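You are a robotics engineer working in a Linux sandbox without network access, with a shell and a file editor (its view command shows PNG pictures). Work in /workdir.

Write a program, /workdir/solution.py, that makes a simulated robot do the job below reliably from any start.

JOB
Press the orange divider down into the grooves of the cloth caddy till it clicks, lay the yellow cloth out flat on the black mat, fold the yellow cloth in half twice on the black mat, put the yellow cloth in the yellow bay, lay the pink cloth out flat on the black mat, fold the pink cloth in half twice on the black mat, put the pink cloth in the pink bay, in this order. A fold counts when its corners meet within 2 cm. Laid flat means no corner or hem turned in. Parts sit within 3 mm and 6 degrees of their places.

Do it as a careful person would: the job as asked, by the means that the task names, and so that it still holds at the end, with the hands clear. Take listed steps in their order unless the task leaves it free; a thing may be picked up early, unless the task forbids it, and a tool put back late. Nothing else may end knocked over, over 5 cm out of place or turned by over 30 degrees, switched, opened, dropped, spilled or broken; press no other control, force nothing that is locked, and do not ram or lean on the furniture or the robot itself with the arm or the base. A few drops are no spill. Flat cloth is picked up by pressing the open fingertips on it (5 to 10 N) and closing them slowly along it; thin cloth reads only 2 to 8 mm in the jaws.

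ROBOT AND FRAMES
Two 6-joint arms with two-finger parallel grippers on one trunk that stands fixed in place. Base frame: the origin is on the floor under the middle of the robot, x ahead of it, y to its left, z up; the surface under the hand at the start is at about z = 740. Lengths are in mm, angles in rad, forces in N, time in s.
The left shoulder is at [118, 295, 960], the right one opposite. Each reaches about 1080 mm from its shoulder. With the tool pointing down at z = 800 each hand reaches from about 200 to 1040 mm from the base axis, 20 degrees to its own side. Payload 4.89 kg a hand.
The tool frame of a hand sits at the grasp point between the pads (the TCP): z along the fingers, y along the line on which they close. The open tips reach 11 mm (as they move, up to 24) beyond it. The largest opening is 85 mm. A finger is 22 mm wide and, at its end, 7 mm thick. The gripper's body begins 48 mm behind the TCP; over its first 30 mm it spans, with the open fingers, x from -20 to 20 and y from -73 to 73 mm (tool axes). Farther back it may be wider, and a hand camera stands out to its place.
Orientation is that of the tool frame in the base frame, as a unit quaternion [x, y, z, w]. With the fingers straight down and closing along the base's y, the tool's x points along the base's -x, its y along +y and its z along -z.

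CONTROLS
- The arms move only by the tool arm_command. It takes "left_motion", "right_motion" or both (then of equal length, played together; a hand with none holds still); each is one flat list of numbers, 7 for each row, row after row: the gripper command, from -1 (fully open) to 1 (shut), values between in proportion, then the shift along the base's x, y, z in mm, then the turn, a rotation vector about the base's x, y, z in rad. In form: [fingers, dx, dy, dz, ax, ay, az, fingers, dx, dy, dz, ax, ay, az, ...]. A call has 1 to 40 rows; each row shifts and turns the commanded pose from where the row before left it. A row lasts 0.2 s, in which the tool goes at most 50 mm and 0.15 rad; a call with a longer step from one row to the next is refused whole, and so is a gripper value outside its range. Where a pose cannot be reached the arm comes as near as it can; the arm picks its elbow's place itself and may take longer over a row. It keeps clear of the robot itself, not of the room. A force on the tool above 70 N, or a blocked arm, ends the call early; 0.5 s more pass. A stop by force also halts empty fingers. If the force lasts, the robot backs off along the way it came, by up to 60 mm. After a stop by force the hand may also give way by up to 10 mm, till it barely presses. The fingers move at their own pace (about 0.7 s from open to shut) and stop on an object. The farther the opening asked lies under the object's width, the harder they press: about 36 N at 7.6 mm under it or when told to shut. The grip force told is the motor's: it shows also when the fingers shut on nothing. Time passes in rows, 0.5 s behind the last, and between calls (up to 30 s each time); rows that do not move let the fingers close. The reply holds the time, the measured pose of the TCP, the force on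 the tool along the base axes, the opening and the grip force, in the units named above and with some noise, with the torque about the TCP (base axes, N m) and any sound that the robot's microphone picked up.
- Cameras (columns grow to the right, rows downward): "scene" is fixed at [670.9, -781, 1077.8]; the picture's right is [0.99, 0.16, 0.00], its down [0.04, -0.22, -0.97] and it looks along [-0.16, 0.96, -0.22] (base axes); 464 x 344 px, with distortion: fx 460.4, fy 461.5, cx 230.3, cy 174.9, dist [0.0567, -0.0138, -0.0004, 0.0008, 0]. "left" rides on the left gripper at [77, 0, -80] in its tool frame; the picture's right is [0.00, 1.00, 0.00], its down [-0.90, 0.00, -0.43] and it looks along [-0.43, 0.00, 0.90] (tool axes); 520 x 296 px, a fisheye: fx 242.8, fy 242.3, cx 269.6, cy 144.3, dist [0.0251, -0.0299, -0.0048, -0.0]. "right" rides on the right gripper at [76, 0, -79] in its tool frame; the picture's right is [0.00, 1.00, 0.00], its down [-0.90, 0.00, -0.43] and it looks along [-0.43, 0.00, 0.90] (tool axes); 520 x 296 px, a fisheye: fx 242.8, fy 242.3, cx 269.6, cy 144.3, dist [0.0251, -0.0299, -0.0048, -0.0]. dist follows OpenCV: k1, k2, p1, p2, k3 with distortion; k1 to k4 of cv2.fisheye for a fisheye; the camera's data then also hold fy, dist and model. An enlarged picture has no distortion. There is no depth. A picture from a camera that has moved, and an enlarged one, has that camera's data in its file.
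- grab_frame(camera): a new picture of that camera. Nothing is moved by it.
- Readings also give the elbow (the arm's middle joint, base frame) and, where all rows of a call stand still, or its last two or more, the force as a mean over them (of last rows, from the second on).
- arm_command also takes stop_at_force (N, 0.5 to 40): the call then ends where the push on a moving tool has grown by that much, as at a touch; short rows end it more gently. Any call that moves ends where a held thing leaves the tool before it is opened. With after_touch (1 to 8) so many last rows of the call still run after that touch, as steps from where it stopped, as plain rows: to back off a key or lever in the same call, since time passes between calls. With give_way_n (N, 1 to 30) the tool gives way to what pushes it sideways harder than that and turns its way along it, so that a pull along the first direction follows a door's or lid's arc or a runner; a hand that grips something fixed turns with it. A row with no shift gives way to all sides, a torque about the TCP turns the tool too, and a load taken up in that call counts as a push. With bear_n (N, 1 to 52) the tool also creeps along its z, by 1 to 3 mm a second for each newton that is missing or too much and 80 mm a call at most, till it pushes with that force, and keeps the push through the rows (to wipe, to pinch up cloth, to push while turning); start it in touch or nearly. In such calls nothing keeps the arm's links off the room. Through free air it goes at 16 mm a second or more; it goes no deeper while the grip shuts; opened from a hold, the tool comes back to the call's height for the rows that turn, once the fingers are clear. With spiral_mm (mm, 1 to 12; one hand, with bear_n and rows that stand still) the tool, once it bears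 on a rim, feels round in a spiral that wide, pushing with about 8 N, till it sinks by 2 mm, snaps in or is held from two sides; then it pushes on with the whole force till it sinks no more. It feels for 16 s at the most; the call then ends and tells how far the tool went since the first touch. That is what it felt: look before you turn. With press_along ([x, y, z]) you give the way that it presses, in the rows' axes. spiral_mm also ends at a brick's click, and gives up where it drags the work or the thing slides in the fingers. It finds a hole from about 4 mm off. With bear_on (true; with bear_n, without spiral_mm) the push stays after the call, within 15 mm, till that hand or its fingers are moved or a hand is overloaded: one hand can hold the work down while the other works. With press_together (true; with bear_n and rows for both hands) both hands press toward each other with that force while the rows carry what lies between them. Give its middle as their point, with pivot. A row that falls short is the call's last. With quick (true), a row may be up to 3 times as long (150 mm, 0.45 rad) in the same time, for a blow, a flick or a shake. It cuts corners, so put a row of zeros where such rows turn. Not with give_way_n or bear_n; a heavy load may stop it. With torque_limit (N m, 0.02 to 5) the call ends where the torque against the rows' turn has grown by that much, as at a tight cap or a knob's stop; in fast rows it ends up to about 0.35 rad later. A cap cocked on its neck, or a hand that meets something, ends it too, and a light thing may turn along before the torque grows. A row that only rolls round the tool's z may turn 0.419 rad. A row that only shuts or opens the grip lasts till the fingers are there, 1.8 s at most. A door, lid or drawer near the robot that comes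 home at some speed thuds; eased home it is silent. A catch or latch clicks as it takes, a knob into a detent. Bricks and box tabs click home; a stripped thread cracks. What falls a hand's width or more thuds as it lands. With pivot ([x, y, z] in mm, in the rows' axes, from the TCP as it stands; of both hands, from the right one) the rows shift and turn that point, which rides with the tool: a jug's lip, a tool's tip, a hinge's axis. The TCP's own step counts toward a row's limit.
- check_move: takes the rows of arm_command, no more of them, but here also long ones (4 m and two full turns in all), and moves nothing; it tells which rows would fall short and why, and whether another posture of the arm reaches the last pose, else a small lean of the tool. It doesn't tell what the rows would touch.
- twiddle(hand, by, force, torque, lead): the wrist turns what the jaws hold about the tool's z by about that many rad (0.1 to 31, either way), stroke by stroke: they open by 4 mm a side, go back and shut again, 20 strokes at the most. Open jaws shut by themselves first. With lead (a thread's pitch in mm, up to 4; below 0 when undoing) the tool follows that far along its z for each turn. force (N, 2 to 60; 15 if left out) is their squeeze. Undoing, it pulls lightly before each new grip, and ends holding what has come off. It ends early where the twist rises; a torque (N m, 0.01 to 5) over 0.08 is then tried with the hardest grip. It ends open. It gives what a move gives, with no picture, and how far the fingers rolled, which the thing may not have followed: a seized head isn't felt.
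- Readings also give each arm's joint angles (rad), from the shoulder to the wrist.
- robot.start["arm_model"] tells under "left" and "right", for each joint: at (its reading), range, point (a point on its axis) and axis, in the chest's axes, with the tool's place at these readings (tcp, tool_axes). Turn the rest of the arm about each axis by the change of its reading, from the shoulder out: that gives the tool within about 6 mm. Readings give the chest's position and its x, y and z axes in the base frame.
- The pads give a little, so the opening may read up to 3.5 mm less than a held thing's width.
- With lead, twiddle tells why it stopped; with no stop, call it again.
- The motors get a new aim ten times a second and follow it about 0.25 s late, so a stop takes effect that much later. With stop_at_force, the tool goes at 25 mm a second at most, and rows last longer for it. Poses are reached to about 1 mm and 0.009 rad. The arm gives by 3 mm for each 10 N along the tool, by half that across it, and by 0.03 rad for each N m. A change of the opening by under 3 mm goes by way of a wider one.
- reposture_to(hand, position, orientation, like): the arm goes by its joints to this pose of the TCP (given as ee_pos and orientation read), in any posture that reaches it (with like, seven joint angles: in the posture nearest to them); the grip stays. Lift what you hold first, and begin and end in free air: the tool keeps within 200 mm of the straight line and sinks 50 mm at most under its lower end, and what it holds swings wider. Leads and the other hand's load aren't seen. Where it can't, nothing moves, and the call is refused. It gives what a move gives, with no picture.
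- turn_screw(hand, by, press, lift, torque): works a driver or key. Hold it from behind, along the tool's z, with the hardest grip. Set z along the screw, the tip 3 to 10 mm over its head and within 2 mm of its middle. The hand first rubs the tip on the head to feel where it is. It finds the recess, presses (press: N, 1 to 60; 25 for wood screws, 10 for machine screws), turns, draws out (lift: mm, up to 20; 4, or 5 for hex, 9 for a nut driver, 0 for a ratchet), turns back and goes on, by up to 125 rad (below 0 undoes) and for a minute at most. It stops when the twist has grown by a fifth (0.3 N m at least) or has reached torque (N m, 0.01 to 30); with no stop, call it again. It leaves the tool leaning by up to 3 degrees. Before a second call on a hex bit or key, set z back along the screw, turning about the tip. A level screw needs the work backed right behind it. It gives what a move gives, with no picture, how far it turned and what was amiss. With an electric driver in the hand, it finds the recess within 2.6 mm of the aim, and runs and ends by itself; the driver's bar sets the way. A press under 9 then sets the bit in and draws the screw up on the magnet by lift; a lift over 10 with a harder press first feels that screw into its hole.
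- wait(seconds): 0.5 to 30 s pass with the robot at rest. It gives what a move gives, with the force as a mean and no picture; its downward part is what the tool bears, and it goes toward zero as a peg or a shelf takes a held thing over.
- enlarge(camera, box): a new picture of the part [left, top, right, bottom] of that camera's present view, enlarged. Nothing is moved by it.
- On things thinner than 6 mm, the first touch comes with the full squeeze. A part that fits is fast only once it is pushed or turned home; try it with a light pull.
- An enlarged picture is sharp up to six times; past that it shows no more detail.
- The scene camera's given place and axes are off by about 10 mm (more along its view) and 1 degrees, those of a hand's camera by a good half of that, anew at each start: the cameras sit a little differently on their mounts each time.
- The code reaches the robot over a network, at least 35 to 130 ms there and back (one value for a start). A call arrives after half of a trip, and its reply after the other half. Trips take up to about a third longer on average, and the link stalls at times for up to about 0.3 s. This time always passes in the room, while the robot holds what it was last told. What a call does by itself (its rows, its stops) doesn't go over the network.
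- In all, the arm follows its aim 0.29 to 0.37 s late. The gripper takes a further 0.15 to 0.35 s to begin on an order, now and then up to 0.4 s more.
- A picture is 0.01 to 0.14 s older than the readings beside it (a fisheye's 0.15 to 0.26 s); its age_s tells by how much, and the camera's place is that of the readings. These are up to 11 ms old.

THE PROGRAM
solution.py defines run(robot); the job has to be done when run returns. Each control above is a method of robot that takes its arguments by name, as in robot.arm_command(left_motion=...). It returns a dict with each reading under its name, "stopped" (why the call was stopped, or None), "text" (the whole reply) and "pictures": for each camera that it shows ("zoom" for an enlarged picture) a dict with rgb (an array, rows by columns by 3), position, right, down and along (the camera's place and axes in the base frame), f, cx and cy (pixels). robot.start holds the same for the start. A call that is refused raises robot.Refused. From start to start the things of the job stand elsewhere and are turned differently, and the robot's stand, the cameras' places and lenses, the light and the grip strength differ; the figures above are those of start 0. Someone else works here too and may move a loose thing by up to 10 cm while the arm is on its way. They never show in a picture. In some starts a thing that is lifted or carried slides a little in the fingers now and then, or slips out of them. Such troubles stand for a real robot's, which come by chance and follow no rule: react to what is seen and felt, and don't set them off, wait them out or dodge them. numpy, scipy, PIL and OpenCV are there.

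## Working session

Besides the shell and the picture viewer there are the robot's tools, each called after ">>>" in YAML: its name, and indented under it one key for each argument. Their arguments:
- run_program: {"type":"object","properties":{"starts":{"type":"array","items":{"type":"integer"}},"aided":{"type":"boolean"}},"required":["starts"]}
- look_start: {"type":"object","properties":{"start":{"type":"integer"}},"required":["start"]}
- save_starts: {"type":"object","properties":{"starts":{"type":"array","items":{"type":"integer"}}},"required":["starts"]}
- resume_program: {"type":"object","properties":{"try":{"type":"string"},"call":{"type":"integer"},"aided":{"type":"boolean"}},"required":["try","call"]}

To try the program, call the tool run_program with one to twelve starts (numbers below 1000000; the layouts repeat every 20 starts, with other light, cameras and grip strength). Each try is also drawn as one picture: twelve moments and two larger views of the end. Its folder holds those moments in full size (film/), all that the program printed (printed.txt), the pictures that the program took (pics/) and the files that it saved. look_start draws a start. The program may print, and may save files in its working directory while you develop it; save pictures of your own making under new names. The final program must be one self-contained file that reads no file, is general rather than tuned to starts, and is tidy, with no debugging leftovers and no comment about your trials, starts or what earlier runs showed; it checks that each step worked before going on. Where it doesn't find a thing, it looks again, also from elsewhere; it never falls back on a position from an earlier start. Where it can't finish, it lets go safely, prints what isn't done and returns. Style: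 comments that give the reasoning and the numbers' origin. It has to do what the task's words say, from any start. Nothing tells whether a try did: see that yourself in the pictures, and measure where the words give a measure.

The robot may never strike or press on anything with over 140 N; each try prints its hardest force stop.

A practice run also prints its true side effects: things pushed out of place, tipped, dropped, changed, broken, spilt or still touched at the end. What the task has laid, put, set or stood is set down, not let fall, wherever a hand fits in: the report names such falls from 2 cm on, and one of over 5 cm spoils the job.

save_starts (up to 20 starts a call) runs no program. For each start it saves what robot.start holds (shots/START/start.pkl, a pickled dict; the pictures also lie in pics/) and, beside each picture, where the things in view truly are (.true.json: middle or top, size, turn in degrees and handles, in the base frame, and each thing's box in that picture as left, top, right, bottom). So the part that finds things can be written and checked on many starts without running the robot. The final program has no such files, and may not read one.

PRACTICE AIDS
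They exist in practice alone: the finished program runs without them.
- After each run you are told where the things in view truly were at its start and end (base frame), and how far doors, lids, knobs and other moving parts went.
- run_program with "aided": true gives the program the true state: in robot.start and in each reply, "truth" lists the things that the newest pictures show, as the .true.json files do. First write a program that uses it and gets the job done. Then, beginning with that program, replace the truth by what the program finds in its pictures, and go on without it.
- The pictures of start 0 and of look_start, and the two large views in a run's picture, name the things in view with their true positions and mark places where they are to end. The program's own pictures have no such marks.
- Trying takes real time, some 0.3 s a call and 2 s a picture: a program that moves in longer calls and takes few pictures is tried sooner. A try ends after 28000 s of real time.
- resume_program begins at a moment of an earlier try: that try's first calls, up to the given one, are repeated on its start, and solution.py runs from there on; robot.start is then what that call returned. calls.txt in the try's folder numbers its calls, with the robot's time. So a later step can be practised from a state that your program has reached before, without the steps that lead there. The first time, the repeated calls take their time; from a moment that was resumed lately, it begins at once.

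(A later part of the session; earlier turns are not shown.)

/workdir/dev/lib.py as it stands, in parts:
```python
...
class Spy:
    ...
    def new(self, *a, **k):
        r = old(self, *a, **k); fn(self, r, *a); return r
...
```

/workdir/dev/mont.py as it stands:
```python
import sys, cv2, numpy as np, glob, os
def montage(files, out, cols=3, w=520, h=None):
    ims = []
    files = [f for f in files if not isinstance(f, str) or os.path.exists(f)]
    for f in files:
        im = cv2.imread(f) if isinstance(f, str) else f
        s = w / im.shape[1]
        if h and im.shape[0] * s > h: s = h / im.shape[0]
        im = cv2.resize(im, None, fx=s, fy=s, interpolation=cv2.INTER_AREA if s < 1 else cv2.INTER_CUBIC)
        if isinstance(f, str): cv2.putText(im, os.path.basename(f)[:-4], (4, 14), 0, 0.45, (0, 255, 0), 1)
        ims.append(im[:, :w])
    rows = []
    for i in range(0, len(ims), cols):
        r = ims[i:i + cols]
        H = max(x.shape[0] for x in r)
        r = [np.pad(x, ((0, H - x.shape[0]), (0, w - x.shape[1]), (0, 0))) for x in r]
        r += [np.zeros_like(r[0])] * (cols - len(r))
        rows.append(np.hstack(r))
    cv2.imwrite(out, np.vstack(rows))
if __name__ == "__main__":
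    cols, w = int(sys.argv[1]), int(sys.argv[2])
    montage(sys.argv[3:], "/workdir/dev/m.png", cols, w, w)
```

```bash
cd /workdir && ls runs | tail -30 && cat runs/056_start610/printed.txt && cat dev/upick.py && wc -l solution.py dev/src/*
```

```text
050_start562
050_start563
051_start556
052_start556
053_start556
054_start556
055_start580
055_start581
055_start582
055_start583
055_start584
055_start585
055_start586
055_start587
055_start588
055_start589
055_start590
055_start591
056_start608
056_start609
056_start610
056_start611
056_start612
056_start613
056_start614
056_start615
056_start616
056_start617
056_start618
056_start619
Stopped because the pink cloth hangs over the rim. Not done: folding the pink cloth and putting it away.
import sys, glob, os
from mont import montage
# upick.py run width start:cloth ...   (unaided runs) -> packet, stack close-up(s), bay
files = []
for spec in sys.argv[3:]:
    s, c = spec.split(':')
    P = sorted(glob.glob(f'/workdir/runs/{sys.argv[1]}_start{s}/pics/*.png'))
    rights = [i for i, p in enumerate(P) if p.endswith('right.png') and int(os.path.basename(p)[:3]) > 150]
    i = rights[int(c)]
    seq = [P[i - 2], P[i + 2]]
    j = i + 4
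    if j + 2 < len(P) and P[j + 1].endswith('zoom.png'): seq.append(P[j + 1]); j += 3
    else: seq.append(P[i + 3])
    files += seq + [P[j]]
montage(files, '/workdir/dev/m.png', 4, int(sys.argv[2]), int(sys.argv[2]))
  1461 solution.py
   259 dev/src/a_motion.py
   147 dev/src/b_camera.py
   188 dev/src/c_survey.py
   104 dev/src/d_bench.py
   214 dev/src/e_divider.py
    91 dev/src/f_outline.py
    69 dev/src/g_pinch.py
   103 dev/src/h_spread.py
   187 dev/src/i_fold.py
    99 dev/src/j_bay.py
  2922 total
```

```bash
cd /workdir && cat dev/src/j_bay.py
```

```text
# ----------------------------------------------------------------------------------------------
# The whole job
# ----------------------------------------------------------------------------------------------

class ClothJob(Folding):
    """Takes one cloth from its heap to its bay."""

    MOST_FAN = 20.0         # from the task's words; the close-up measures it to about 1 mm

    def fold(self):
        """Takes up the work where it was left off; returns the packet's corners."""
        outline = self.see(half=190.0)
        if self.folds == 0:
            outline = self.checked(self.fold_once(self.spread(outline)))
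        if self.folds == 1:
            outline = self.fold_again(outline)
        self.checked(outline)
        self.bench.find_bay_again(self.colour)
        self.bench.park("right")
        stack = self.see_stack(outline)
        if stack.fan > self.MOST_FAN - 1:
            stack = self.see_stack(self.checked(self.square_up(stack)))
        if not self.neat or stack.fan > self.MOST_FAN + 1:
            print(f"The corners of the {self.colour} cloth may lie over 2 cm apart.")
        return stack

    def put_away(self, stack):
        """Carries the packet hanging by its corners, and draws it into the bay along the diagonal."""
        bench, arms = self.bench, self.arms
        pinch, out = self.pinch_stack(stack), stack.out
        # An arc that peels the packet off the mat without dragging it; it then hangs 180 mm deep.
        arc = ((11, 54), (45, 125), (107, 199), (125, 219))
        pinch.carry([(pinch.middle - back * out, height) for back, height in arc])

        # It comes in over the bay's outer corner on the mat's side, so that it never crosses the divider.
        bay, outward = bench.caddy.bay(self.colour), bench.caddy.outward(self.colour)
        way = -unit(outward + np.sign(across(outward) @ (bench.mat.middle - bay)) * across(outward))
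        yaw = min(heading(-way) + 0.1, arms.bearing("left", bay) + 3.1)
        # The wrist rolls in three stages, to go round on the side where it has room.
        for xy, stage in (((bench.mat.middle + bay - 190 * way) / 2, -0.8), (bay - 190 * way, min(yaw, math.pi / 4))):
            Pinch(bench, {"left": Grip(xy, stage, UPRIGHT)}).carry([(xy, 220)])
        pinch = Pinch(bench, {"left": Grip(bay, yaw, UPRIGHT)})
        pinch.carry([(bay - 195 * way, 215), (bay - 195 * way, 170)])
        # The lower end lands outside the caddy and trails in over the rim, which keeps the packet stretched.
        self.lay_stack(pinch, way, [(-150, 125, 0), (-90, 90, 0.15), (-30, 70, 0.4), (26, 55, 0.6), (61, 35, 0.6),
                                    (82, Caddy.FLOOR + 4, 0.6)], 80)
        arms.go({"left": bench.reach("left", bay, 170, 0.5)})
        if arms.holds("left"):
            raise Trouble(f"the {self.colour} cloth has stayed in the hand")

    def check_bay(self):
        """Nothing of the cloth may lie on the rim or outside the bay."""
        bench, caddy = self.bench, self.bench.caddy
        bay = caddy.bay(self.colour)
        plan = Plan(bench.look("left", bay, 150, -0.5, 380, 0.05), bench.table + Caddy.RIM, bay, 150)
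        inside = plan.cells(square(bay, Caddy.BAY_HALF + 4, caddy.yaw)).round().astype(np.int32)
        cloth = colour_mask(plan.rgb, bench.neutral["left"], self.colour) & plan.seen
        outside = cv2.fillConvexPoly(cloth.astype(np.uint8), inside, 0)
        if ndimage.binary_opening(outside, iterations=3).sum() > 400:
            raise Trouble(f"the {self.colour} cloth hangs over the rim")

    def set_down(self):
        """After a mishap: lays on the mat what the hands still hold, and lifts them clear."""
        arms = self.arms
        holding = [hand for hand in HANDS if arms.holds(hand)]
        if holding:
            pinch = Pinch(self.bench, {hand: Grip(arms.tip(hand)[:2], arms.yaw(hand), UPRIGHT) for hand in holding})
            place = pinch.middle
            if np.abs(place - self.bench.mat.middle).max() > self.bench.mat.half.min():
                place = self.bench.mat.middle
                pinch.move([(pinch.middle, 300), (place, 300)])
            pinch.move([(place, 15)], 100)
            self.last_seen = place
        arms.stand(HANDS, [45.0])
        clear = self.bench.table + 130
        arms.go({hand: raised(arms.aim[hand], max(0.0, clear - arms.tip(hand)[2])) for hand in HANDS}, 100)

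    def run(self):
        keep_trying(lambda: self.put_away(self.fold()), 4, self.set_down)
        self.check_bay()


def run(robot):
    """Does the steps in their order, and stops at the first that cannot be done."""
    bench = Bench(robot)
    to_do = ["pressing the divider home"] + [f"folding the {colour} cloth and putting it away" for colour in CLOTHS]
    try:
        bench.survey()
        for job in [DividerJob(bench)] + [ClothJob(bench, colour) for colour in CLOTHS]:
            job.run()
            to_do.pop(0)
        print("The job is done.")
    except (Trouble, robot.Refused) as trouble:
        print(f"Stopped because {trouble}. Not done: {'; '.join(to_do)}.")
    for hand in HANDS:
        with contextlib.suppress(Trouble):
            bench.park(hand)
```

```bash
cd /workdir && cat dev/src/i_fold.py dev/src/g_pinch.py
```

```text
# ----------------------------------------------------------------------------------------------
# Folding a cloth
# ----------------------------------------------------------------------------------------------

Stack = namedtuple("Stack", "tip out fan")      # four corners: where they end, which way they point, how far apart


class Folding(Cloth):
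    """Folds a cloth by lifting it along its middle line: the halves hang level and are laid down together.

    Folded once it is a strip that runs ahead, with its crease on the right. Folded twice it is a
    packet, with the four corners stacked at its far left."""

    SIZES = {1: (CLOTH_SIDE, CLOTH_SIDE / 2), 2: (CLOTH_SIDE / 2, CLOTH_SIDE / 2)}
    HANGING = CLOTH_SIDE / 2 + 10       # from this height the halves hang just clear of the mat
    MOST_OVERHANG = 20.0                # a good fold keeps its sides within 15 mm
    WORKABLE = 35.0                     # beyond this overhang the cloth is no strip or packet at all

    def __init__(self, bench, colour):
        super().__init__(bench, colour)
        self.folds = 0          # how many have been laid down
        self.neat = True        # whether all of them came out at their size

    def frame(self, outline):
        """The folded cloth's corners, the near right one first, and the direction of its sides that run ahead."""
        upright = square(outline.middle, np.array(self.SIZES[self.folds]) / 2, heading(self.ahead))
        corners = self.matched(outline.corners(), upright)
        return corners, unit(corners[1] + corners[2] - corners[0] - corners[3])

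    def overhang(self, outline):
        """By how many mm the sides miss the size of an exact fold; infinite if the area is far off too."""
        length, width = self.SIZES[self.folds]
        if not 0.8 < outline.area / (length * width) < 1.25:
            return math.inf
        along = self.frame(outline)[1]
        sides = np.array([outline.breadth(way) for way in (along, -along, across(along), -across(along))])
        return np.abs(sides - [width, width, length, length]).max()

    def checked(self, outline):
        overhang = self.overhang(outline)
        if overhang > self.WORKABLE:
            raise Impasse(f"the {self.colour} cloth does not lie as it should when folded")
        self.neat &= overhang < self.MOST_OVERHANG
        return outline

    def take(self, pinch, opening, force, beyond, height=45.0):
        """Pinches the cloth up, once a last look has shown it under the left hand and not at the point beyond."""
        pinch.hover(opening, height)
        grip = pinch.grips["left"].xy
        if not self.still_there("left", [grip + 8 * unit(grip - beyond)], [beyond]):
            raise Trouble(f"the {self.colour} cloth has been moved")
        pinch.gather(opening, force)

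    def close_outline(self, point, half, yaw, distance, slant):
        near = self.outline(self.bench.look("left", point, half + 10, yaw, distance, slant), point, half, 1, 0.25)
        if near is None:
            raise Trouble(f"the {self.colour} cloth has been moved")
        return near

    def fold_once(self, corners):
        """The hands take the middles of the near and the far hem, the 22 mm wide fingers just inside them."""
        near, far = (corners[0] + corners[3]) / 2, (corners[1] + corners[2]) / 2
        along = unit(far - near)
        aside, yaw = across(along), heading(along)
        pinch = Pinch(self.bench, {"right": Grip(near + 13 * along, yaw, UPRIGHT),
                                   "left": Grip(far - 12 * along, yaw, UPRIGHT)})
        self.take(pinch, 40.0, 7, far + 14 * along)
        start = pinch.middle
        pinch.carry([(start, 60)])
        # Drawn 3 mm apart, the hands keep the crease from sagging.
        pinch.grips["right"] = Grip(near + 10 * along, yaw, -0.15 * along)
        # The hands travel 70 mm farther than they sink, which drags the hems out from under the halves.
        end = start + ((self.place - start) @ aside - 113) * aside
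        pinch.carry([(start + 32 * aside, self.HANGING), (end + 220 * aside, self.HANGING)])
        self.folds = 1
        pinch.carry([(end + 148 * aside, 110), (end + 48 * aside, 26), (end, 9)], 100)
        # Leaving sideways, the trailing finger strokes the pinched ridge flat; under 7 mm it would drag the strip.
        self.arms.stand(HANDS, [30.0])
        pinch.move([(end, 7), (end - 40 * aside, 7)], 40, 30.0)
        pinch.withdraw(30.0)
        return self.see(end + 62 * aside, 180)

    def pinch_strip(self, strip, inside):
        """Pinches the middles of the strip's hems and of its crease; returns the pinch and the strip's direction.

        A ply comes up only if the fingertips touch it, so the left hand must bear on the very edge. It
        leans in by 0.5 rad and then stands on the tips' outer edge alone, 9.2 mm from their middle;
        that edge is set so many mm inside the outline."""
        corners, along = self.frame(strip)
        aside = across(along)
        crease = strip.farthest((corners[0] + corners[1]) / 2, -aside, 25)
        # The half that lands underneath falls 6 mm short, so it is given that much more.
        hem = strip.farthest((corners[2] + corners[3]) / 2 + 3 * along, aside, 25)
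        near = self.close_outline(hem, 45, heading(-aside), 190, Eyes.SLANT)
        first, second = (near.farthest(hem + way * along, aside, 4) for way in (23, -23))
        hem, inward = (first + second) / 2, across(unit(second - first))
        pinch = Pinch(self.bench, {"left": Grip(hem + (9.2 + inside) * inward, heading(inward), 0.5 * inward),
                                   "right": Grip(crease + 13 * aside, heading(aside), 0.1 * aside)})
        self.take(pinch, 40.0, 8, hem + 12 * aside, 30)
        return pinch, along

    def smooth(self, strip):
        """Draws the strip's ends apart if a pinch has left a ridge across it, which shortens it."""
        corners, along = self.frame(strip)
        lost = CLOTH_SIDE - strip.breadth(across(along))
        if lost < 6:
            return strip
        for out in (-along, along):
            end = strip.farthest(corners.mean(axis=0), out, 10)
            self.slide(end, -out, end + (lost / 2 + 4) * out, -out)
        return self.see(strip.middle, 180)

    def lay_halves(self, pinch, along):
        """Lifts the strip across its middle till the halves hang free, and lays them down toward the robot."""
        def station(way, height, tilt, back=0.0):
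            # The crease is stiffer than the hems and hangs lower, so the right hand carries 14 mm higher.
            # Toward the end both lean back, to lay the pinched ridge down rather than leave it standing.
            return (pinch.middle + way * along, {"left": height, "right": height + 14.0 * tilt},
                    {"left": 0.7 * back * along, "right": 0.4 * back * along})

        top = self.HANGING + 5
        pinch.carry([station(0, 55, 0.3)])
        pinch.carry([station(0, 80, 0.5), station(32, top, 1), station(135, top, 1)])
        self.folds = 2
        # The foremost corner flares 20 mm ahead and would be rolled under, so the ends first brush
        # lightly over the mat for 60 mm, which sweeps them all back.
        pinch.carry([station(125, 140, 1), station(65, 120, 1, 0.3), station(28, 70, 0.8, 0.6),
                     station(-32, 26, 0.5, 1), station(-140, 10, 0, 1)], 100)
        pinch.withdraw(26.0)
        return self.see(pinch.middle - 80 * along, 130, 4)

    def fold_again(self, strip):
        """Pinches the strip across its middle until both hands hold both plies, then folds it there."""
        inside = 0.7        # about the error of the close-up, so that the tips do not miss the lower hem
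        for _ in range(5):
            pinch, along = self.pinch_strip(self.checked(self.smooth(strip)), inside)
            # The mat's friction can hold the tips apart, so the pinches are gauged just off it. One ply,
            # doubled, reads under 3 mm at the hem and up to 2 mm at the crease; a wad reads over 6.
            pinch.move([(pinch.middle, 8)])
            if not 2.95 < self.arms.width("left") < 6.2:
                # Holding the upper ply alone, the tips stood too far in; holding nothing, beside the cloth.
                inside += -1.2 if self.arms.holds("left") else 2.0
            elif 2.05 < self.arms.width("right") < 6.2:
                return self.lay_halves(pinch, along)
            pinch.give_back(45.0)
            strip = self.see(strip.middle, 180)
        raise Impasse(f"the hems of the {self.colour} cloth do not come up together")

    def see_stack(self, packet):
        """The packet's four corners, from close by."""
        along = self.frame(packet)[1]
        out = unit(along + across(along))
        near = self.close_outline(packet.tip(out, 5) - 42 * out, 55, -1.0, 200, 0.15)
        return Stack(near.tip(out, 25), out, near.fan(out))

    def pinch_stack(self, stack):
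        """Pinches the four corners as one.

        Wide open, 22 mm behind the tip, the fingers straddle the stack and reach the mat, so that
        they sweep every ply together."""
        pinch = Pinch(self.bench, {"left": Grip(stack.tip - 22.0 * stack.out, heading(-stack.out), UPRIGHT)})
        self.take(pinch, WIDE_OPEN, 9, stack.tip + 6 * stack.out)
        pinch.check()
        return pinch

    def lay_stack(self, pinch, way, stations, speed):
        """Leads the stack through stations (along the way, height, lean), lets go and pats it flat.

        The lean points the corners ahead, so that they do not fall back on the packet."""
        def path(*rows):
            return [(pinch.middle + ahead * way, height, {"left": lean * way}) for ahead, height, lean in rows]

        end, low, _ = stations[-1]
        pinch.carry(path(*stations), speed)
        pinch.withdraw(30.0, 35, 30)
        self.arms.stand(["left"], [0.0])
        # The pat comes slanting from behind: from above it would crumple the upper corners, which still stand up.
        pinch.move(path((end - 35, low + 60, 0.45), (end - 35, low + 25, 0.45)))
        pinch.move(path((end + 5, low - 1.5, 0.45)), 40)
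        pinch.move(path((end + 5, low + 120, 0.45)), 100)

    def square_up(self, stack):
        """Draws the packet a little way by its corners, which brings those that stick out back to the others."""
        self.lay_stack(self.pinch_stack(stack), stack.out, [(0, 50, 0.3), (30, 45, 0.6), (70, 5, 0.6)], 100)
        return self.see(stack.tip - 40 * stack.out, 130, 4)


# ----------------------------------------------------------------------------------------------
# Holding a cloth
# ----------------------------------------------------------------------------------------------

Grip = namedtuple("Grip", "xy yaw lean")
UPRIGHT = np.zeros(2)
DOWN = [0, 0, -1]


class Pinch:
    """Hands that hold a cloth together. Their moves are given for the point midway between them."""

    def __init__(self, bench, grips):
        self.bench, self.arms, self.grips = bench, bench.arms, grips
        self.hands = list(grips)
        self.middle = np.mean([grip.xy for grip in grips.values()], axis=0)

    def poses(self, middle, height, leans=None, opening=0.0):
        """The height may differ between the hands, as {hand: height}; leans are added to those of the grips."""
        heights = height if isinstance(height, dict) else dict.fromkeys(self.hands, height)
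        return {hand: self.bench.reach(hand, grip.xy - self.middle + middle, heights[hand], grip.yaw,
                                       grip.lean + (leans or {}).get(hand, UPRIGHT), opening)
                for hand, grip in self.grips.items()}

    def hover(self, opening, height=45.0):
        """The left hand goes first: it comes from looking at the cloth, across the right one's way."""
        high = self.poses(self.middle, 115, opening=opening)
        for hand in sorted(self.hands):
            self.arms.go({hand: high[hand]}, opening=opening)
        self.arms.go_exactly(self.poses(self.middle, height, opening=opening))

    def gather(self, opening, force):
        """Presses the open fingertips on the cloth and closes them along it."""
        self.arms.go(self.poses(self.middle, 4, opening=opening), speed=100)
        self.arms.stand(self.hands, [opening] * 7, bear_n=force, press_along=DOWN)
        # The tips come forward as they close; wide jaws close in steps of 2.5 mm of that, for the arm to give way.
        steps = [step for step in (78.0, 70.0, 61.0, 50.0, 36.0, 0.0) if step < opening - 5]
        self.arms.stand(self.hands, steps, bear_n=force, press_along=DOWN)
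        self.arms.stand(self.hands, [0.0])

    def give_back(self, opening):
        """Undoes a pinch: opening while they press, the fingertips smooth the ridge out again."""
        self.move([(self.middle, 3)])
        self.arms.stand(self.hands, [0.0] * 7, bear_n=6, press_along=DOWN)
        self.arms.stand(self.hands, [opening], bear_n=5, press_along=DOWN)
        self.withdraw(opening)

    def check(self):
        if not all(self.arms.holds(hand) for hand in self.hands):
            raise Trouble("the cloth is not in the hand")

    def move(self, stations, speed=130.0, opening=0.0):
        """Moves through stations given as (middle, height) or (middle, height, leans)."""
        poses = [self.poses(*station, opening=opening) for station in stations]
        self.arms.follow({hand: [pose[hand] for pose in poses] for hand in self.hands}, speed)

    def carry(self, stations, speed=130.0):
        self.move(stations, speed)
        self.check()

    def withdraw(self, opening, back=30.0, up=70.0):
        """Opens, and draws the fingers out along their own direction so that they do not hook the cloth."""
        self.arms.stand(self.hands, [opening])
        out = {hand: Pose(self.arms.aim[hand].p - back * self.arms.aim[hand].R[:, 2], self.arms.aim[hand].R)
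               for hand in self.hands}
        self.arms.go(out, 60)
        self.arms.go({hand: raised(pose, up) for hand, pose in out.items()}, 120)
```

```bash
cd /workdir/dev && python upick.py 056 400 610:0 610:1 && ls ../runs/056_start610 ../runs/056_start610/pics | head -100
```

```text
../runs/056_start610:
calls.txt
film
film.png
pics
printed.txt
solution.py

../runs/056_start610/pics:
000_left.json
000_left.png
000_right.json
000_right.png
000_scene.json
000_scene.png
001_left.json
001_left.png
002_right.json
002_right.png
008_left.json
008_left.png
021_zoom.json
021_zoom.png
025_zoom.json
025_zoom.png
028_zoom.json
028_zoom.png
032_zoom.json
032_zoom.png
036_zoom.json
036_zoom.png
042_right.json
042_right.png
046_zoom.json
046_zoom.png
049_zoom.json
049_zoom.png
053_zoom.json
053_zoom.png
057_right.json
057_right.png
060_zoom.json
060_zoom.png
064_zoom.json
064_zoom.png
067_right.json
067_right.png
080_zoom.json
080_zoom.png
111_left.json
111_left.png
114_zoom.json
114_zoom.png
118_left.json
118_left.png
128_zoom.json
128_zoom.png
132_left.json
132_left.png
144_zoom.json
144_zoom.png
148_left.json
148_left.png
158_zoom.json
158_zoom.png
168_left.json
168_left.png
195_zoom.json
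195_zoom.png
198_zoom.json
198_zoom.png
208_left.json
208_left.png
236_zoom.json
236_zoom.png
239_zoom.json
239_zoom.png
240_right.json
240_right.png
243_zoom.json
243_zoom.png
249_zoom.json
249_zoom.png
256_left.json
256_left.png
285_zoom.json
285_zoom.png
289_left.json
289_left.png
292_zoom.json
292_zoom.png
296_left.json
296_left.png
307_zoom.json
307_zoom.png
311_left.json
311_left.png
321_zoom.json
321_zoom.png
324_left.json
```

View /workdir/dev/m.png

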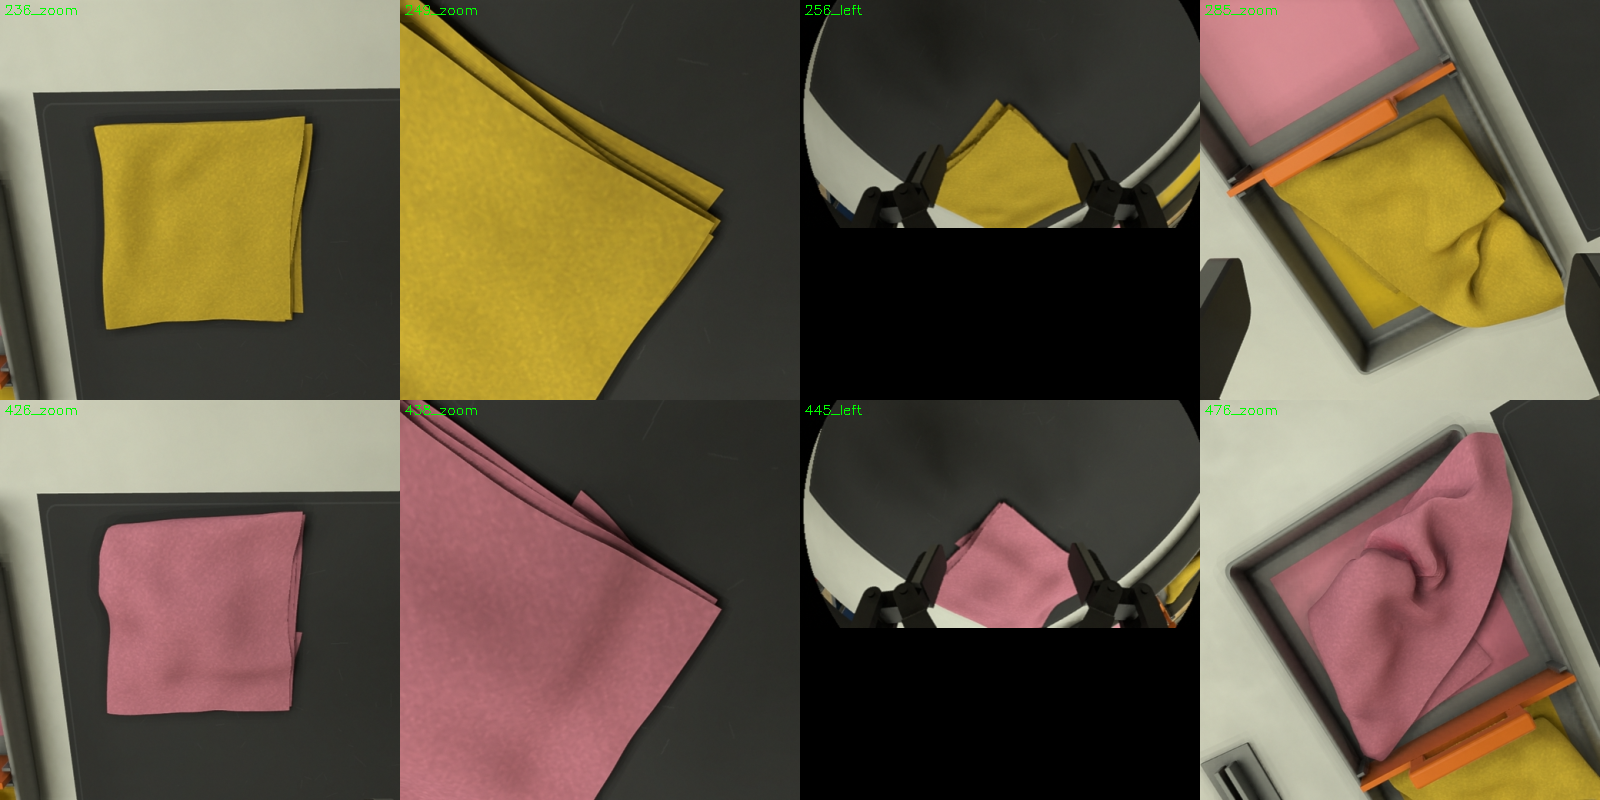

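```bash
cd /workdir && sed -n 250,287p runs/056_start610/calls.txt | cut -c1-200; ls runs/056_start610/film; cat dev/src/f_outline.py; sed -n 1,60p dev/src/h_spread.py
```

```text
250 369.9 s grab_frame
251 372.3 s arm_command
252 373.4 s wait
253 373.5 s enlarge
254 375.6 s arm_command
255 376.7 s wait
256 376.8 s grab_frame
257 378.1 s arm_command
258 379.2 s wait
259 380.8 s arm_command
260 381.9 s wait
261 387.1 s arm_command
262 388.2 s wait
263 389.5 s arm_command
264 390.7 s wait
265 393.0 s arm_command
266 394.1 s wait
267 394.2 s enlarge
268 396.9 s arm_command
269 398.0 s wait
270 398.1 s grab_frame
271 399.4 s arm_command
272 400.9 s arm_command
273 402.1 s wait
274 403.6 s arm_command
275 404.7 s wait
276 406.1 s arm_command
277 407.2 s wait
278 409.3 s arm_command
279 410.5 s wait
280 410.5 s enlarge
281 412.9 s arm_command
282 414.1 s wait
283 414.1 s grab_frame
284 415.5 s arm_command
285 416.6 s wait
286 418.2 s arm_command
287 419.3 s wait
00_0s.png
01_22s.png
02_58s.png
03_81s.png
04_105s.png
05_153s.png
06_193s.png
07_272s.png
08_339s.png
09_418s.png
10_590s.png
11_641s.png


# ----------------------------------------------------------------------------------------------
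# Seeing a cloth
# ----------------------------------------------------------------------------------------------

CLOTH_SIDE = 300.0


class Outline:
    """The outline of a cloth on the table, anticlockwise."""

    def __init__(self, plan, blob):
        contour = max(cv2.findContours(blob.astype(np.uint8), cv2.RETR_EXTERNAL, cv2.CHAIN_APPROX_NONE)[0], key=len)
        self.plan = plan
        self.mask = cv2.drawContours(np.zeros(blob.shape, np.uint8), [contour], 0, 1, -1) > 0
        self.points = plan.points(contour[::-1, 0])
        self.inside = plan.points(np.argwhere(self.mask)[:, ::-1])
        self.area = len(self.inside) * plan.cell ** 2
        self.middle = self.inside.mean(axis=0)
        self.whole = not (self.mask & ~ndimage.binary_erosion(plan.seen, iterations=2)).any()

    def corners(self):
        """The cloth's four corners, anticlockwise: the points that span the most area, right angles preferred."""
        vertices = cv2.approxPolyDP(self.points.astype(np.float32), 2.0, True)[:, 0].astype(float)
        if len(vertices) < 4:
            raise Trouble("the cloth shows no four corners")
        likeness = np.array([self.squareness(vertex) for vertex in vertices])
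        choices = np.array(list(itertools.combinations(np.sort(np.argsort(-likeness)[:24]), 4)))
        first, second = (vertices[choices[:, n + 2]] - vertices[choices[:, n]] for n in (0, 1))
        areas = first[:, 0] * second[:, 1] - first[:, 1] * second[:, 0]
        apart = np.linalg.norm(vertices[choices] - vertices[np.roll(choices, 1, axis=1)], axis=2).min(axis=1) > 50
        return vertices[choices[np.argmax(apart * areas * np.prod(0.7 + 0.3 * likeness[choices], axis=1))]]

    def squareness(self, point):
        """1 where the outline makes a clean right angle, falling toward 0 for blunt or pointed pleats."""
        misses = [(self.wedge(point, radius)[1] - math.pi / 2) / 0.5 for radius in (12.0, 26.0)]
        return math.exp(-np.sum(np.square(misses)))

    def wedge(self, corner, radius=30.0):
        """The direction in which the cloth lies from a corner, and the angle that it fills there."""
        near = self.inside[np.linalg.norm(self.inside - corner, axis=1) < radius]
        cells = radius / self.plan.cell      # the cells along the wedge's two sides count half
        return unit(near.mean(axis=0) - corner), 2 * (len(near) - cells) / cells ** 2

    def farthest(self, point, way, band):
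        """From a point, straight along a way to as far as the cloth reaches within band mm to either side."""
        offsets = self.points - point
        within = np.abs(offsets @ across(way)) < band
        if not within.any():
            raise Trouble("the cloth is not where it was expected")
        return point + way * (offsets[within] @ way).max()

    def tip(self, way, depth):
        """The outermost point along a way, sideways in the middle of the cloth's last so many mm."""
        end = (self.points @ way).max()
        middle = self.inside[self.inside @ way > end - depth].mean(axis=0)
        return middle + (end - middle @ way) * way

    def fan(self, way):
        """How far apart the corners of stacked plies lie that point along a way: each makes a sharp bend."""
        step = round(2.5 / self.plan.cell)
        legs = np.roll(self.points, -step, axis=0) - self.points
        headings = np.arctan2(legs[:, 1], legs[:, 0])
        bends = wrap(headings - np.roll(headings, step))
        sharp = (bends > 0.45) & (bends == ndimage.maximum_filter1d(bends, 2 * step, mode="wrap"))
        # Farther back, a bend is more likely the place where a lower ply dips into shadow.
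        corners = self.points[sharp & (np.linalg.norm(self.points - self.tip(way, 25), axis=1) < 50)]
        return np.linalg.norm(corners - corners[:, None], axis=2).max(initial=0.0)

    def breadth(self, way):
        """How long the side is that faces a way, with every ply that shows there."""
        side = self.points[self.points @ way > (self.points @ way).max() - 30]
        return np.ptp(side @ across(way))


def cloth_outline(plan, neutral, colour, caddy=None, least=3000.0):
    """The largest patch of a colour, of at least so many mm2; the caddy with its coloured floors is left out."""
    mask = colour_mask(plan.rgb, neutral, colour) & plan.seen
    if caddy is not None:
        footprint = plan.cells(square(caddy.middle, Caddy.HALF + 5, caddy.yaw))
        mask = cv2.fillConvexPoly(mask.astype(np.uint8), footprint.round().astype(np.int32), 0) > 0
    if not mask.any():
        return None
    # Against the black mat a blurred edge keeps its hue far out; its colourfulness fades at the true edge.
    strength = colourfulness(plan.rgb, neutral)
    mask &= strength > 0.4 * np.median(strength[mask])
    # Closing bridges the dark lines between plies and in creases.
    bridge = cv2.getStructuringElement(cv2.MORPH_ELLIPSE, (2 * int(2.5 / plan.cell) + 1,) * 2)
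    found = blobs(cv2.morphologyEx(mask.astype(np.uint8), cv2.MORPH_CLOSE, bridge), least / plan.cell ** 2)
    return Outline(plan, found[0]) if found else None


class Cloth:
    """One cloth: finds it with the left camera, and spreads it by sliding its corners apart."""

    INSET = 16.0        # the shut fingertips, 22 by 14 mm, then lie wholly on the corner

    def __init__(self, bench, colour):
        self.bench, self.arms, self.colour = bench, bench.arms, colour
        self.last_seen = None
        yaw = wrap(bench.mat.yaw, math.pi / 2)
        self.ahead, self.aside = toward(yaw), across(toward(yaw))
        # As near the right arm as the mat allows, less a margin, or that arm could not reach the hems.
        self.place = bench.mat.middle - (bench.mat.half.min() - CLOTH_SIDE / 2 - 18.0) * (self.ahead + self.aside)

    def outline(self, view, middle, half, height=2.0, cell=1.0, hand="left"):
        plan = Plan(view, self.bench.table + height, middle, half, cell)
        return cloth_outline(plan, self.bench.neutral[hand], self.colour, self.bench.caddy, 0.05 * half ** 2)

    def spot(self, view, neutral):
        # Even folded twice it covers 150 mm square; smaller things of its colour are something else.
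        return cloth_outline(whole_table(view, self.bench.table + 10), neutral, self.colour, self.bench.caddy, 12000)

    def see(self, near=None, half=240.0, height=2.0):
        """The whole outline, from above. Where the cloth is not, or only in part, it looks again."""
        self.bench.park("right")
        near = self.last_seen if near is None else near
        for _ in range(4):
            if near is None:
                near = self.bench.search("left", self.spot, f"{self.colour} cloth", 520).middle
            view = self.bench.look("left", near, half, 0.0, 160 + 1.4 * half, 0.15)
            found = self.outline(view, near, half + 30, height)
            near = self.last_seen = None if found is None else found.middle
            if found is not None and found.whole:
                return found
            half = min(half + 40.0, 280.0)
        raise Trouble(f"the {self.colour} cloth cannot be seen whole")

    def still_there(self, hand, on, off):
        """Whether, seen from just above, the cloth covers the points on and leaves the points off bare."""
        view = self.bench.eyes.wide(hand)
        mask = colour_mask(view.rgb, self.bench.neutral[hand], self.colour)
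        covered = sample(mask, view.pixels(self.bench.over([*on, *off], 2))) > 0.5
        return covered[:len(on)].all() and not covered[len(on):].any()

    def slide(self, corner, inward, goal, goal_inward):
        """Presses the shut fingertips on a corner and slides it to a goal, turning it on the way."""
        arms, reach = self.arms, self.bench.reach
        start, end = corner + self.INSET * inward, goal + self.INSET * goal_inward
        twist = wrap(heading(goal_inward) - heading(inward))
        bearing = arms.bearing("left", start)
        yaw = bearing + wrap(heading(inward) + twist / 2 - math.pi / 2 - bearing, math.pi) - twist / 2
        arms.go({"left": reach("left", start, 80, yaw)}, opening=0.0)           # over the highest heap
        if not self.still_there("left", [start], [corner - 14 * inward]):
            return
        arms.go({"left": reach("left", start, 4, yaw)}, speed=150)
        arms.stand(["left"], [0.0] * 4, bear_n=6)
        there = reach("left", end, 0, yaw + twist)
        there = raised(there, arms.aim["left"].p[2] - reach("left", start, 0, yaw).p[2])
        arms.play(arms.rows_through({"left": [there]}, 110), bear_n=6)
```

View /workdir/runs/056_start610/film.png

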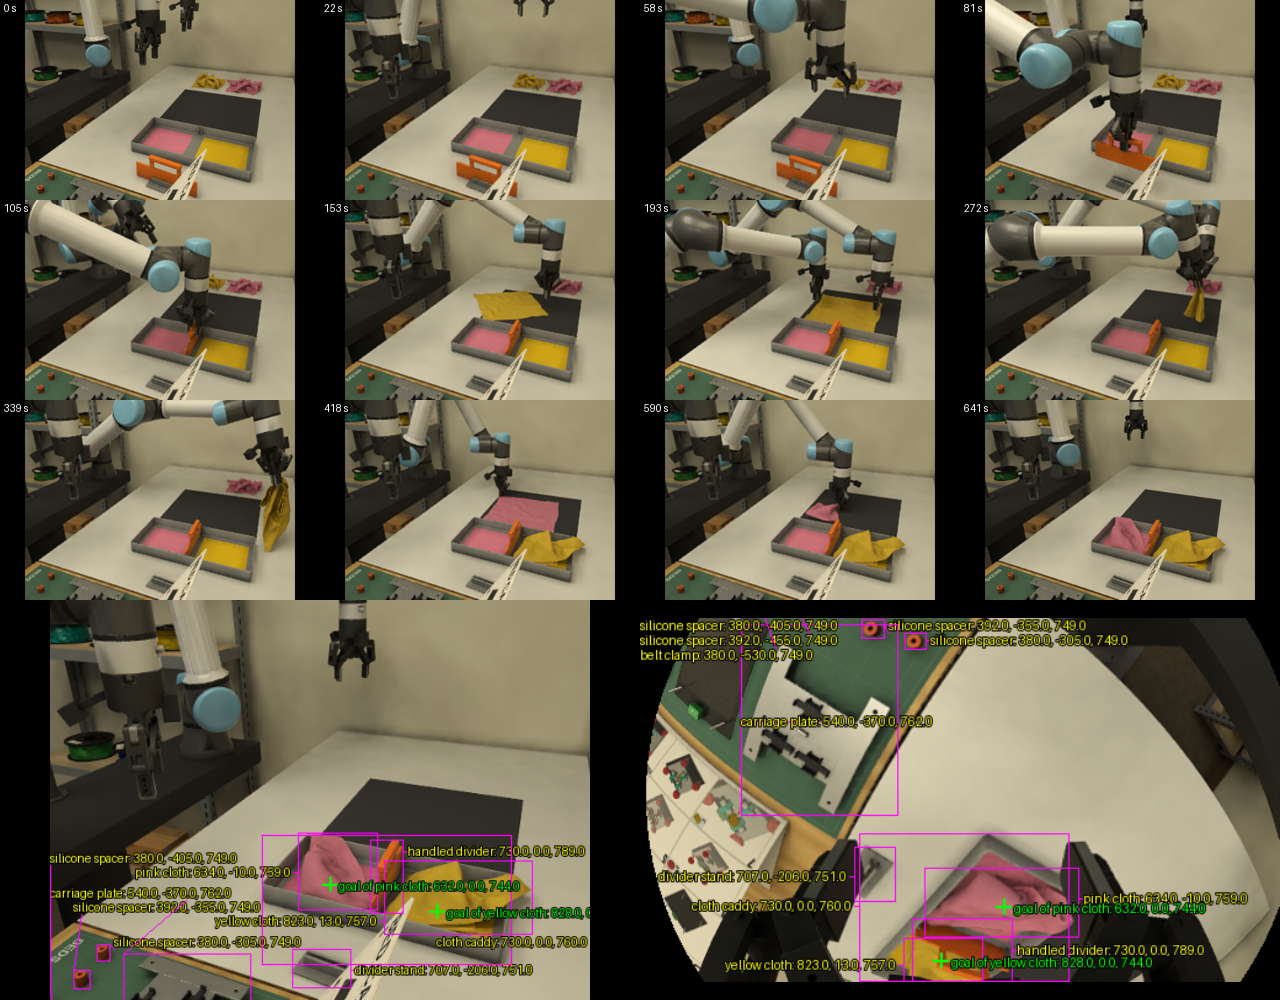

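```bash
cd /workdir/dev && ls ../runs/056_start610/pics | grep png | tail -32 | tr '\n' ' '; python - <<'E'
from PIL import Image
import glob
R='/workdir/runs/056_start610/'
a=Image.open(R+'film/08_339s.png'); print(a.size)
b=Image.open(R+'film/10_590s.png')
W=Image.new('RGB',(1600,1200))
w,h=a.size
W.paste(a.crop((int(w*.7),int(h*.2),w,int(h*.8))).resize((540,800),Image.LANCZOS),(0,0))
W.paste(b.crop((int(w*.35),int(h*.35),int(w*.7),int(h*.7))).resize((540,400),Image.LANCZOS),(0,800))
W.paste(Image.open(R+'pics/249_zoom.png').resize((530,530)),(540,0))
W.paste(Image.open(R+'pics/438_zoom.png').resize((530,530)),(1070,0))
W.paste(Image.open(R+'pics/236_zoom.png').resize((530,530)),(540,600))
W.paste(Image.open(R+'pics/426_zoom.png').resize((530,530)),(1070,600))
W.save('m.png')
E
```

```text
168_left.png 195_zoom.png 198_zoom.png 208_left.png 236_zoom.png 239_zoom.png 240_right.png 243_zoom.png 249_zoom.png 256_left.png 285_zoom.png 289_left.png 292_zoom.png 296_left.png 307_zoom.png 311_left.png 321_zoom.png 324_left.png 336_zoom.png 339_left.png 351_zoom.png 360_left.png 387_zoom.png 390_zoom.png 399_left.png 426_zoom.png 429_zoom.png 430_right.png 433_zoom.png 438_zoom.png 445_left.png 476_zoom.png (640, 400)
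```

View /workdir/dev/m.png

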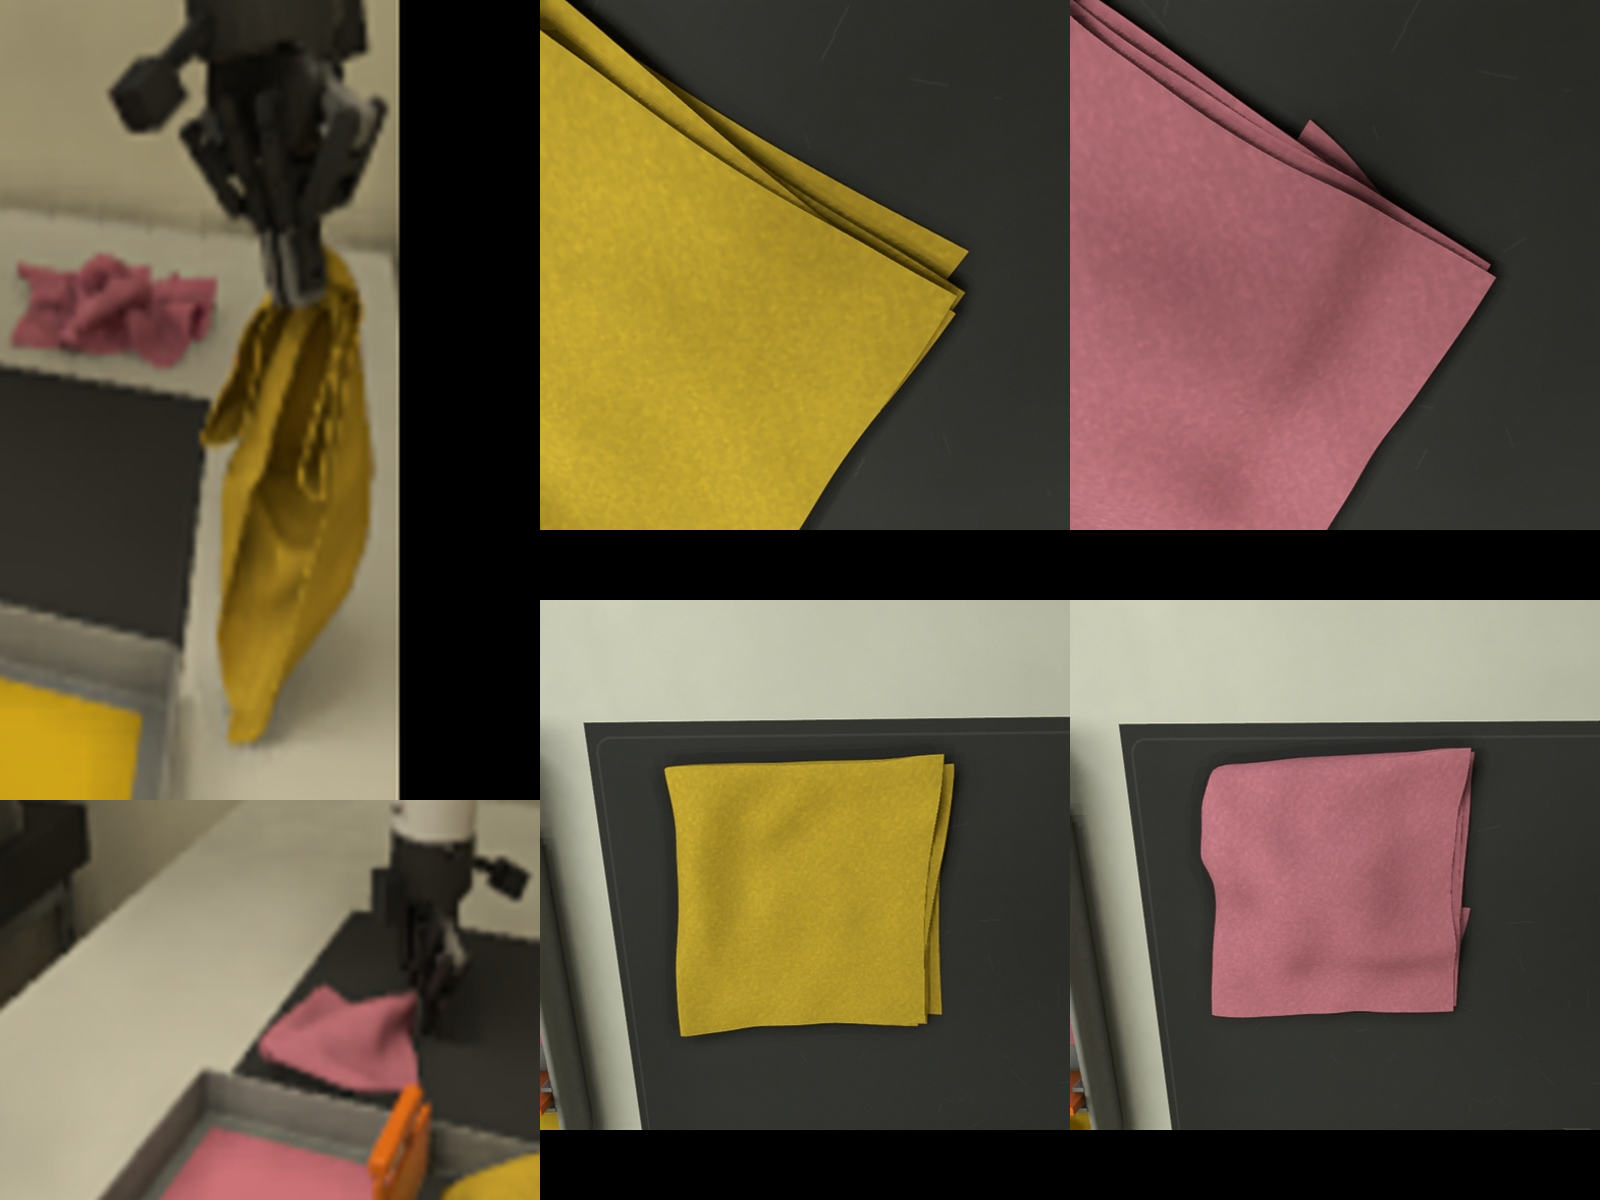

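```bash
cd /workdir/dev && python upick.py 056 380 612:0 613:0 615:0 618:1; cat r3.py; cat mk.sh; grep -n "grab_frame\|enlarge" ../runs/056_start610/calls.txt | sed -n 22,70p | tr '\n' ';'
```

```text
def run(robot):
    NAMES[:] = ["pink cloth"]
    robot = Spy(robot); b = Bench(robot); arms = b.arms
    b.mat = Rectangle(np.array([730., 330]), np.array([200., 200]), 0.0); b.caddy = Caddy([731, 0], 0.0)
    for h in HANDS: arms.opening[h] = 0.0
    along, aside = np.array([1., 0]), np.array([0., 1])
    arms._recover_aims(HANDS, 0.0)
    pinch = Pinch(b, {"left": Grip(arms.tip("left")[:2], -math.pi / 2 + 0.024, -0.5 * aside), "right": Grip(arms.tip("right")[:2], math.pi / 2, 0.1 * aside)})
    pinch.move([(pinch.middle, 8)]); arms.settle(); log("W", arms.width("left"), arms.width("right"))
    pinch.give_back(45.0)
    b.park("right")
    arms.go({"left": Pose(b.over([540, 250], 440), tool_axes(0))}, opening=WIDE_OPEN); b.neutral["left"] = neutral_colour(b.eyes.wide("left"))
    views = [b.look("left", b.mat.middle, 240, yaw, 520) for yaw in (1.5, 0.0, -1.5)] + [b.look("left", np.array([570., 490]), 110, yaw, 260, 0.5) for yaw in (-1.5, 0.0)]
    b.mat, b.eyes.mount["left"] = fit_mat(views, b.mat, b.table)
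    c = ClothJob(b, "pink"); c.folds = 1
    c.see_stack(c.fold_again(c.see(np.array([700., 240]), 190)))
#!/bin/bash
# usage: mk.sh experiment.py  -> builds a development solution.py and lib.py
cd /workdir/dev
cat src/*.py dbg.py > lib.py
cat lib.py "$@" tail.py > ../solution.py
python3 -m py_compile ../solution.py && date
108:108 154.1 s grab_frame;119:119 168.8 s enlarge;122:122 172.7 s grab_frame;131:131 183.7 s enlarge;140:140 195.8 s grab_frame;164:164 235.9 s enlarge;167:167 240.4 s enlarge;176:176 252.6 s grab_frame;201:201 293.2 s enlarge;204:204 297.2 s enlarge;205:205 297.3 s grab_frame;208:208 299.5 s enlarge;213:213 307.2 s enlarge;220:220 315.5 s grab_frame;246:246 363.8 s enlarge;250:250 369.9 s grab_frame;253:253 373.5 s enlarge;256:256 376.8 s grab_frame;267:267 394.2 s enlarge;270:270 398.1 s grab_frame;280:280 410.5 s enlarge;283:283 414.1 s grab_frame;294:294 427.6 s enlarge;297:297 431.2 s grab_frame;308:308 444.5 s enlarge;317:317 456.8 s grab_frame;342:342 499.8 s enlarge;345:345 504.2 s enlarge;354:354 515.6 s grab_frame;379:379 559.3 s enlarge;382:382 562.7 s enlarge;383:383 562.7 s grab_frame;386:386 564.9 s enlarge;391:391 572.4 s enlarge;398:398 581.0 s grab_frame;427:427 636.6 s enlarge;
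```

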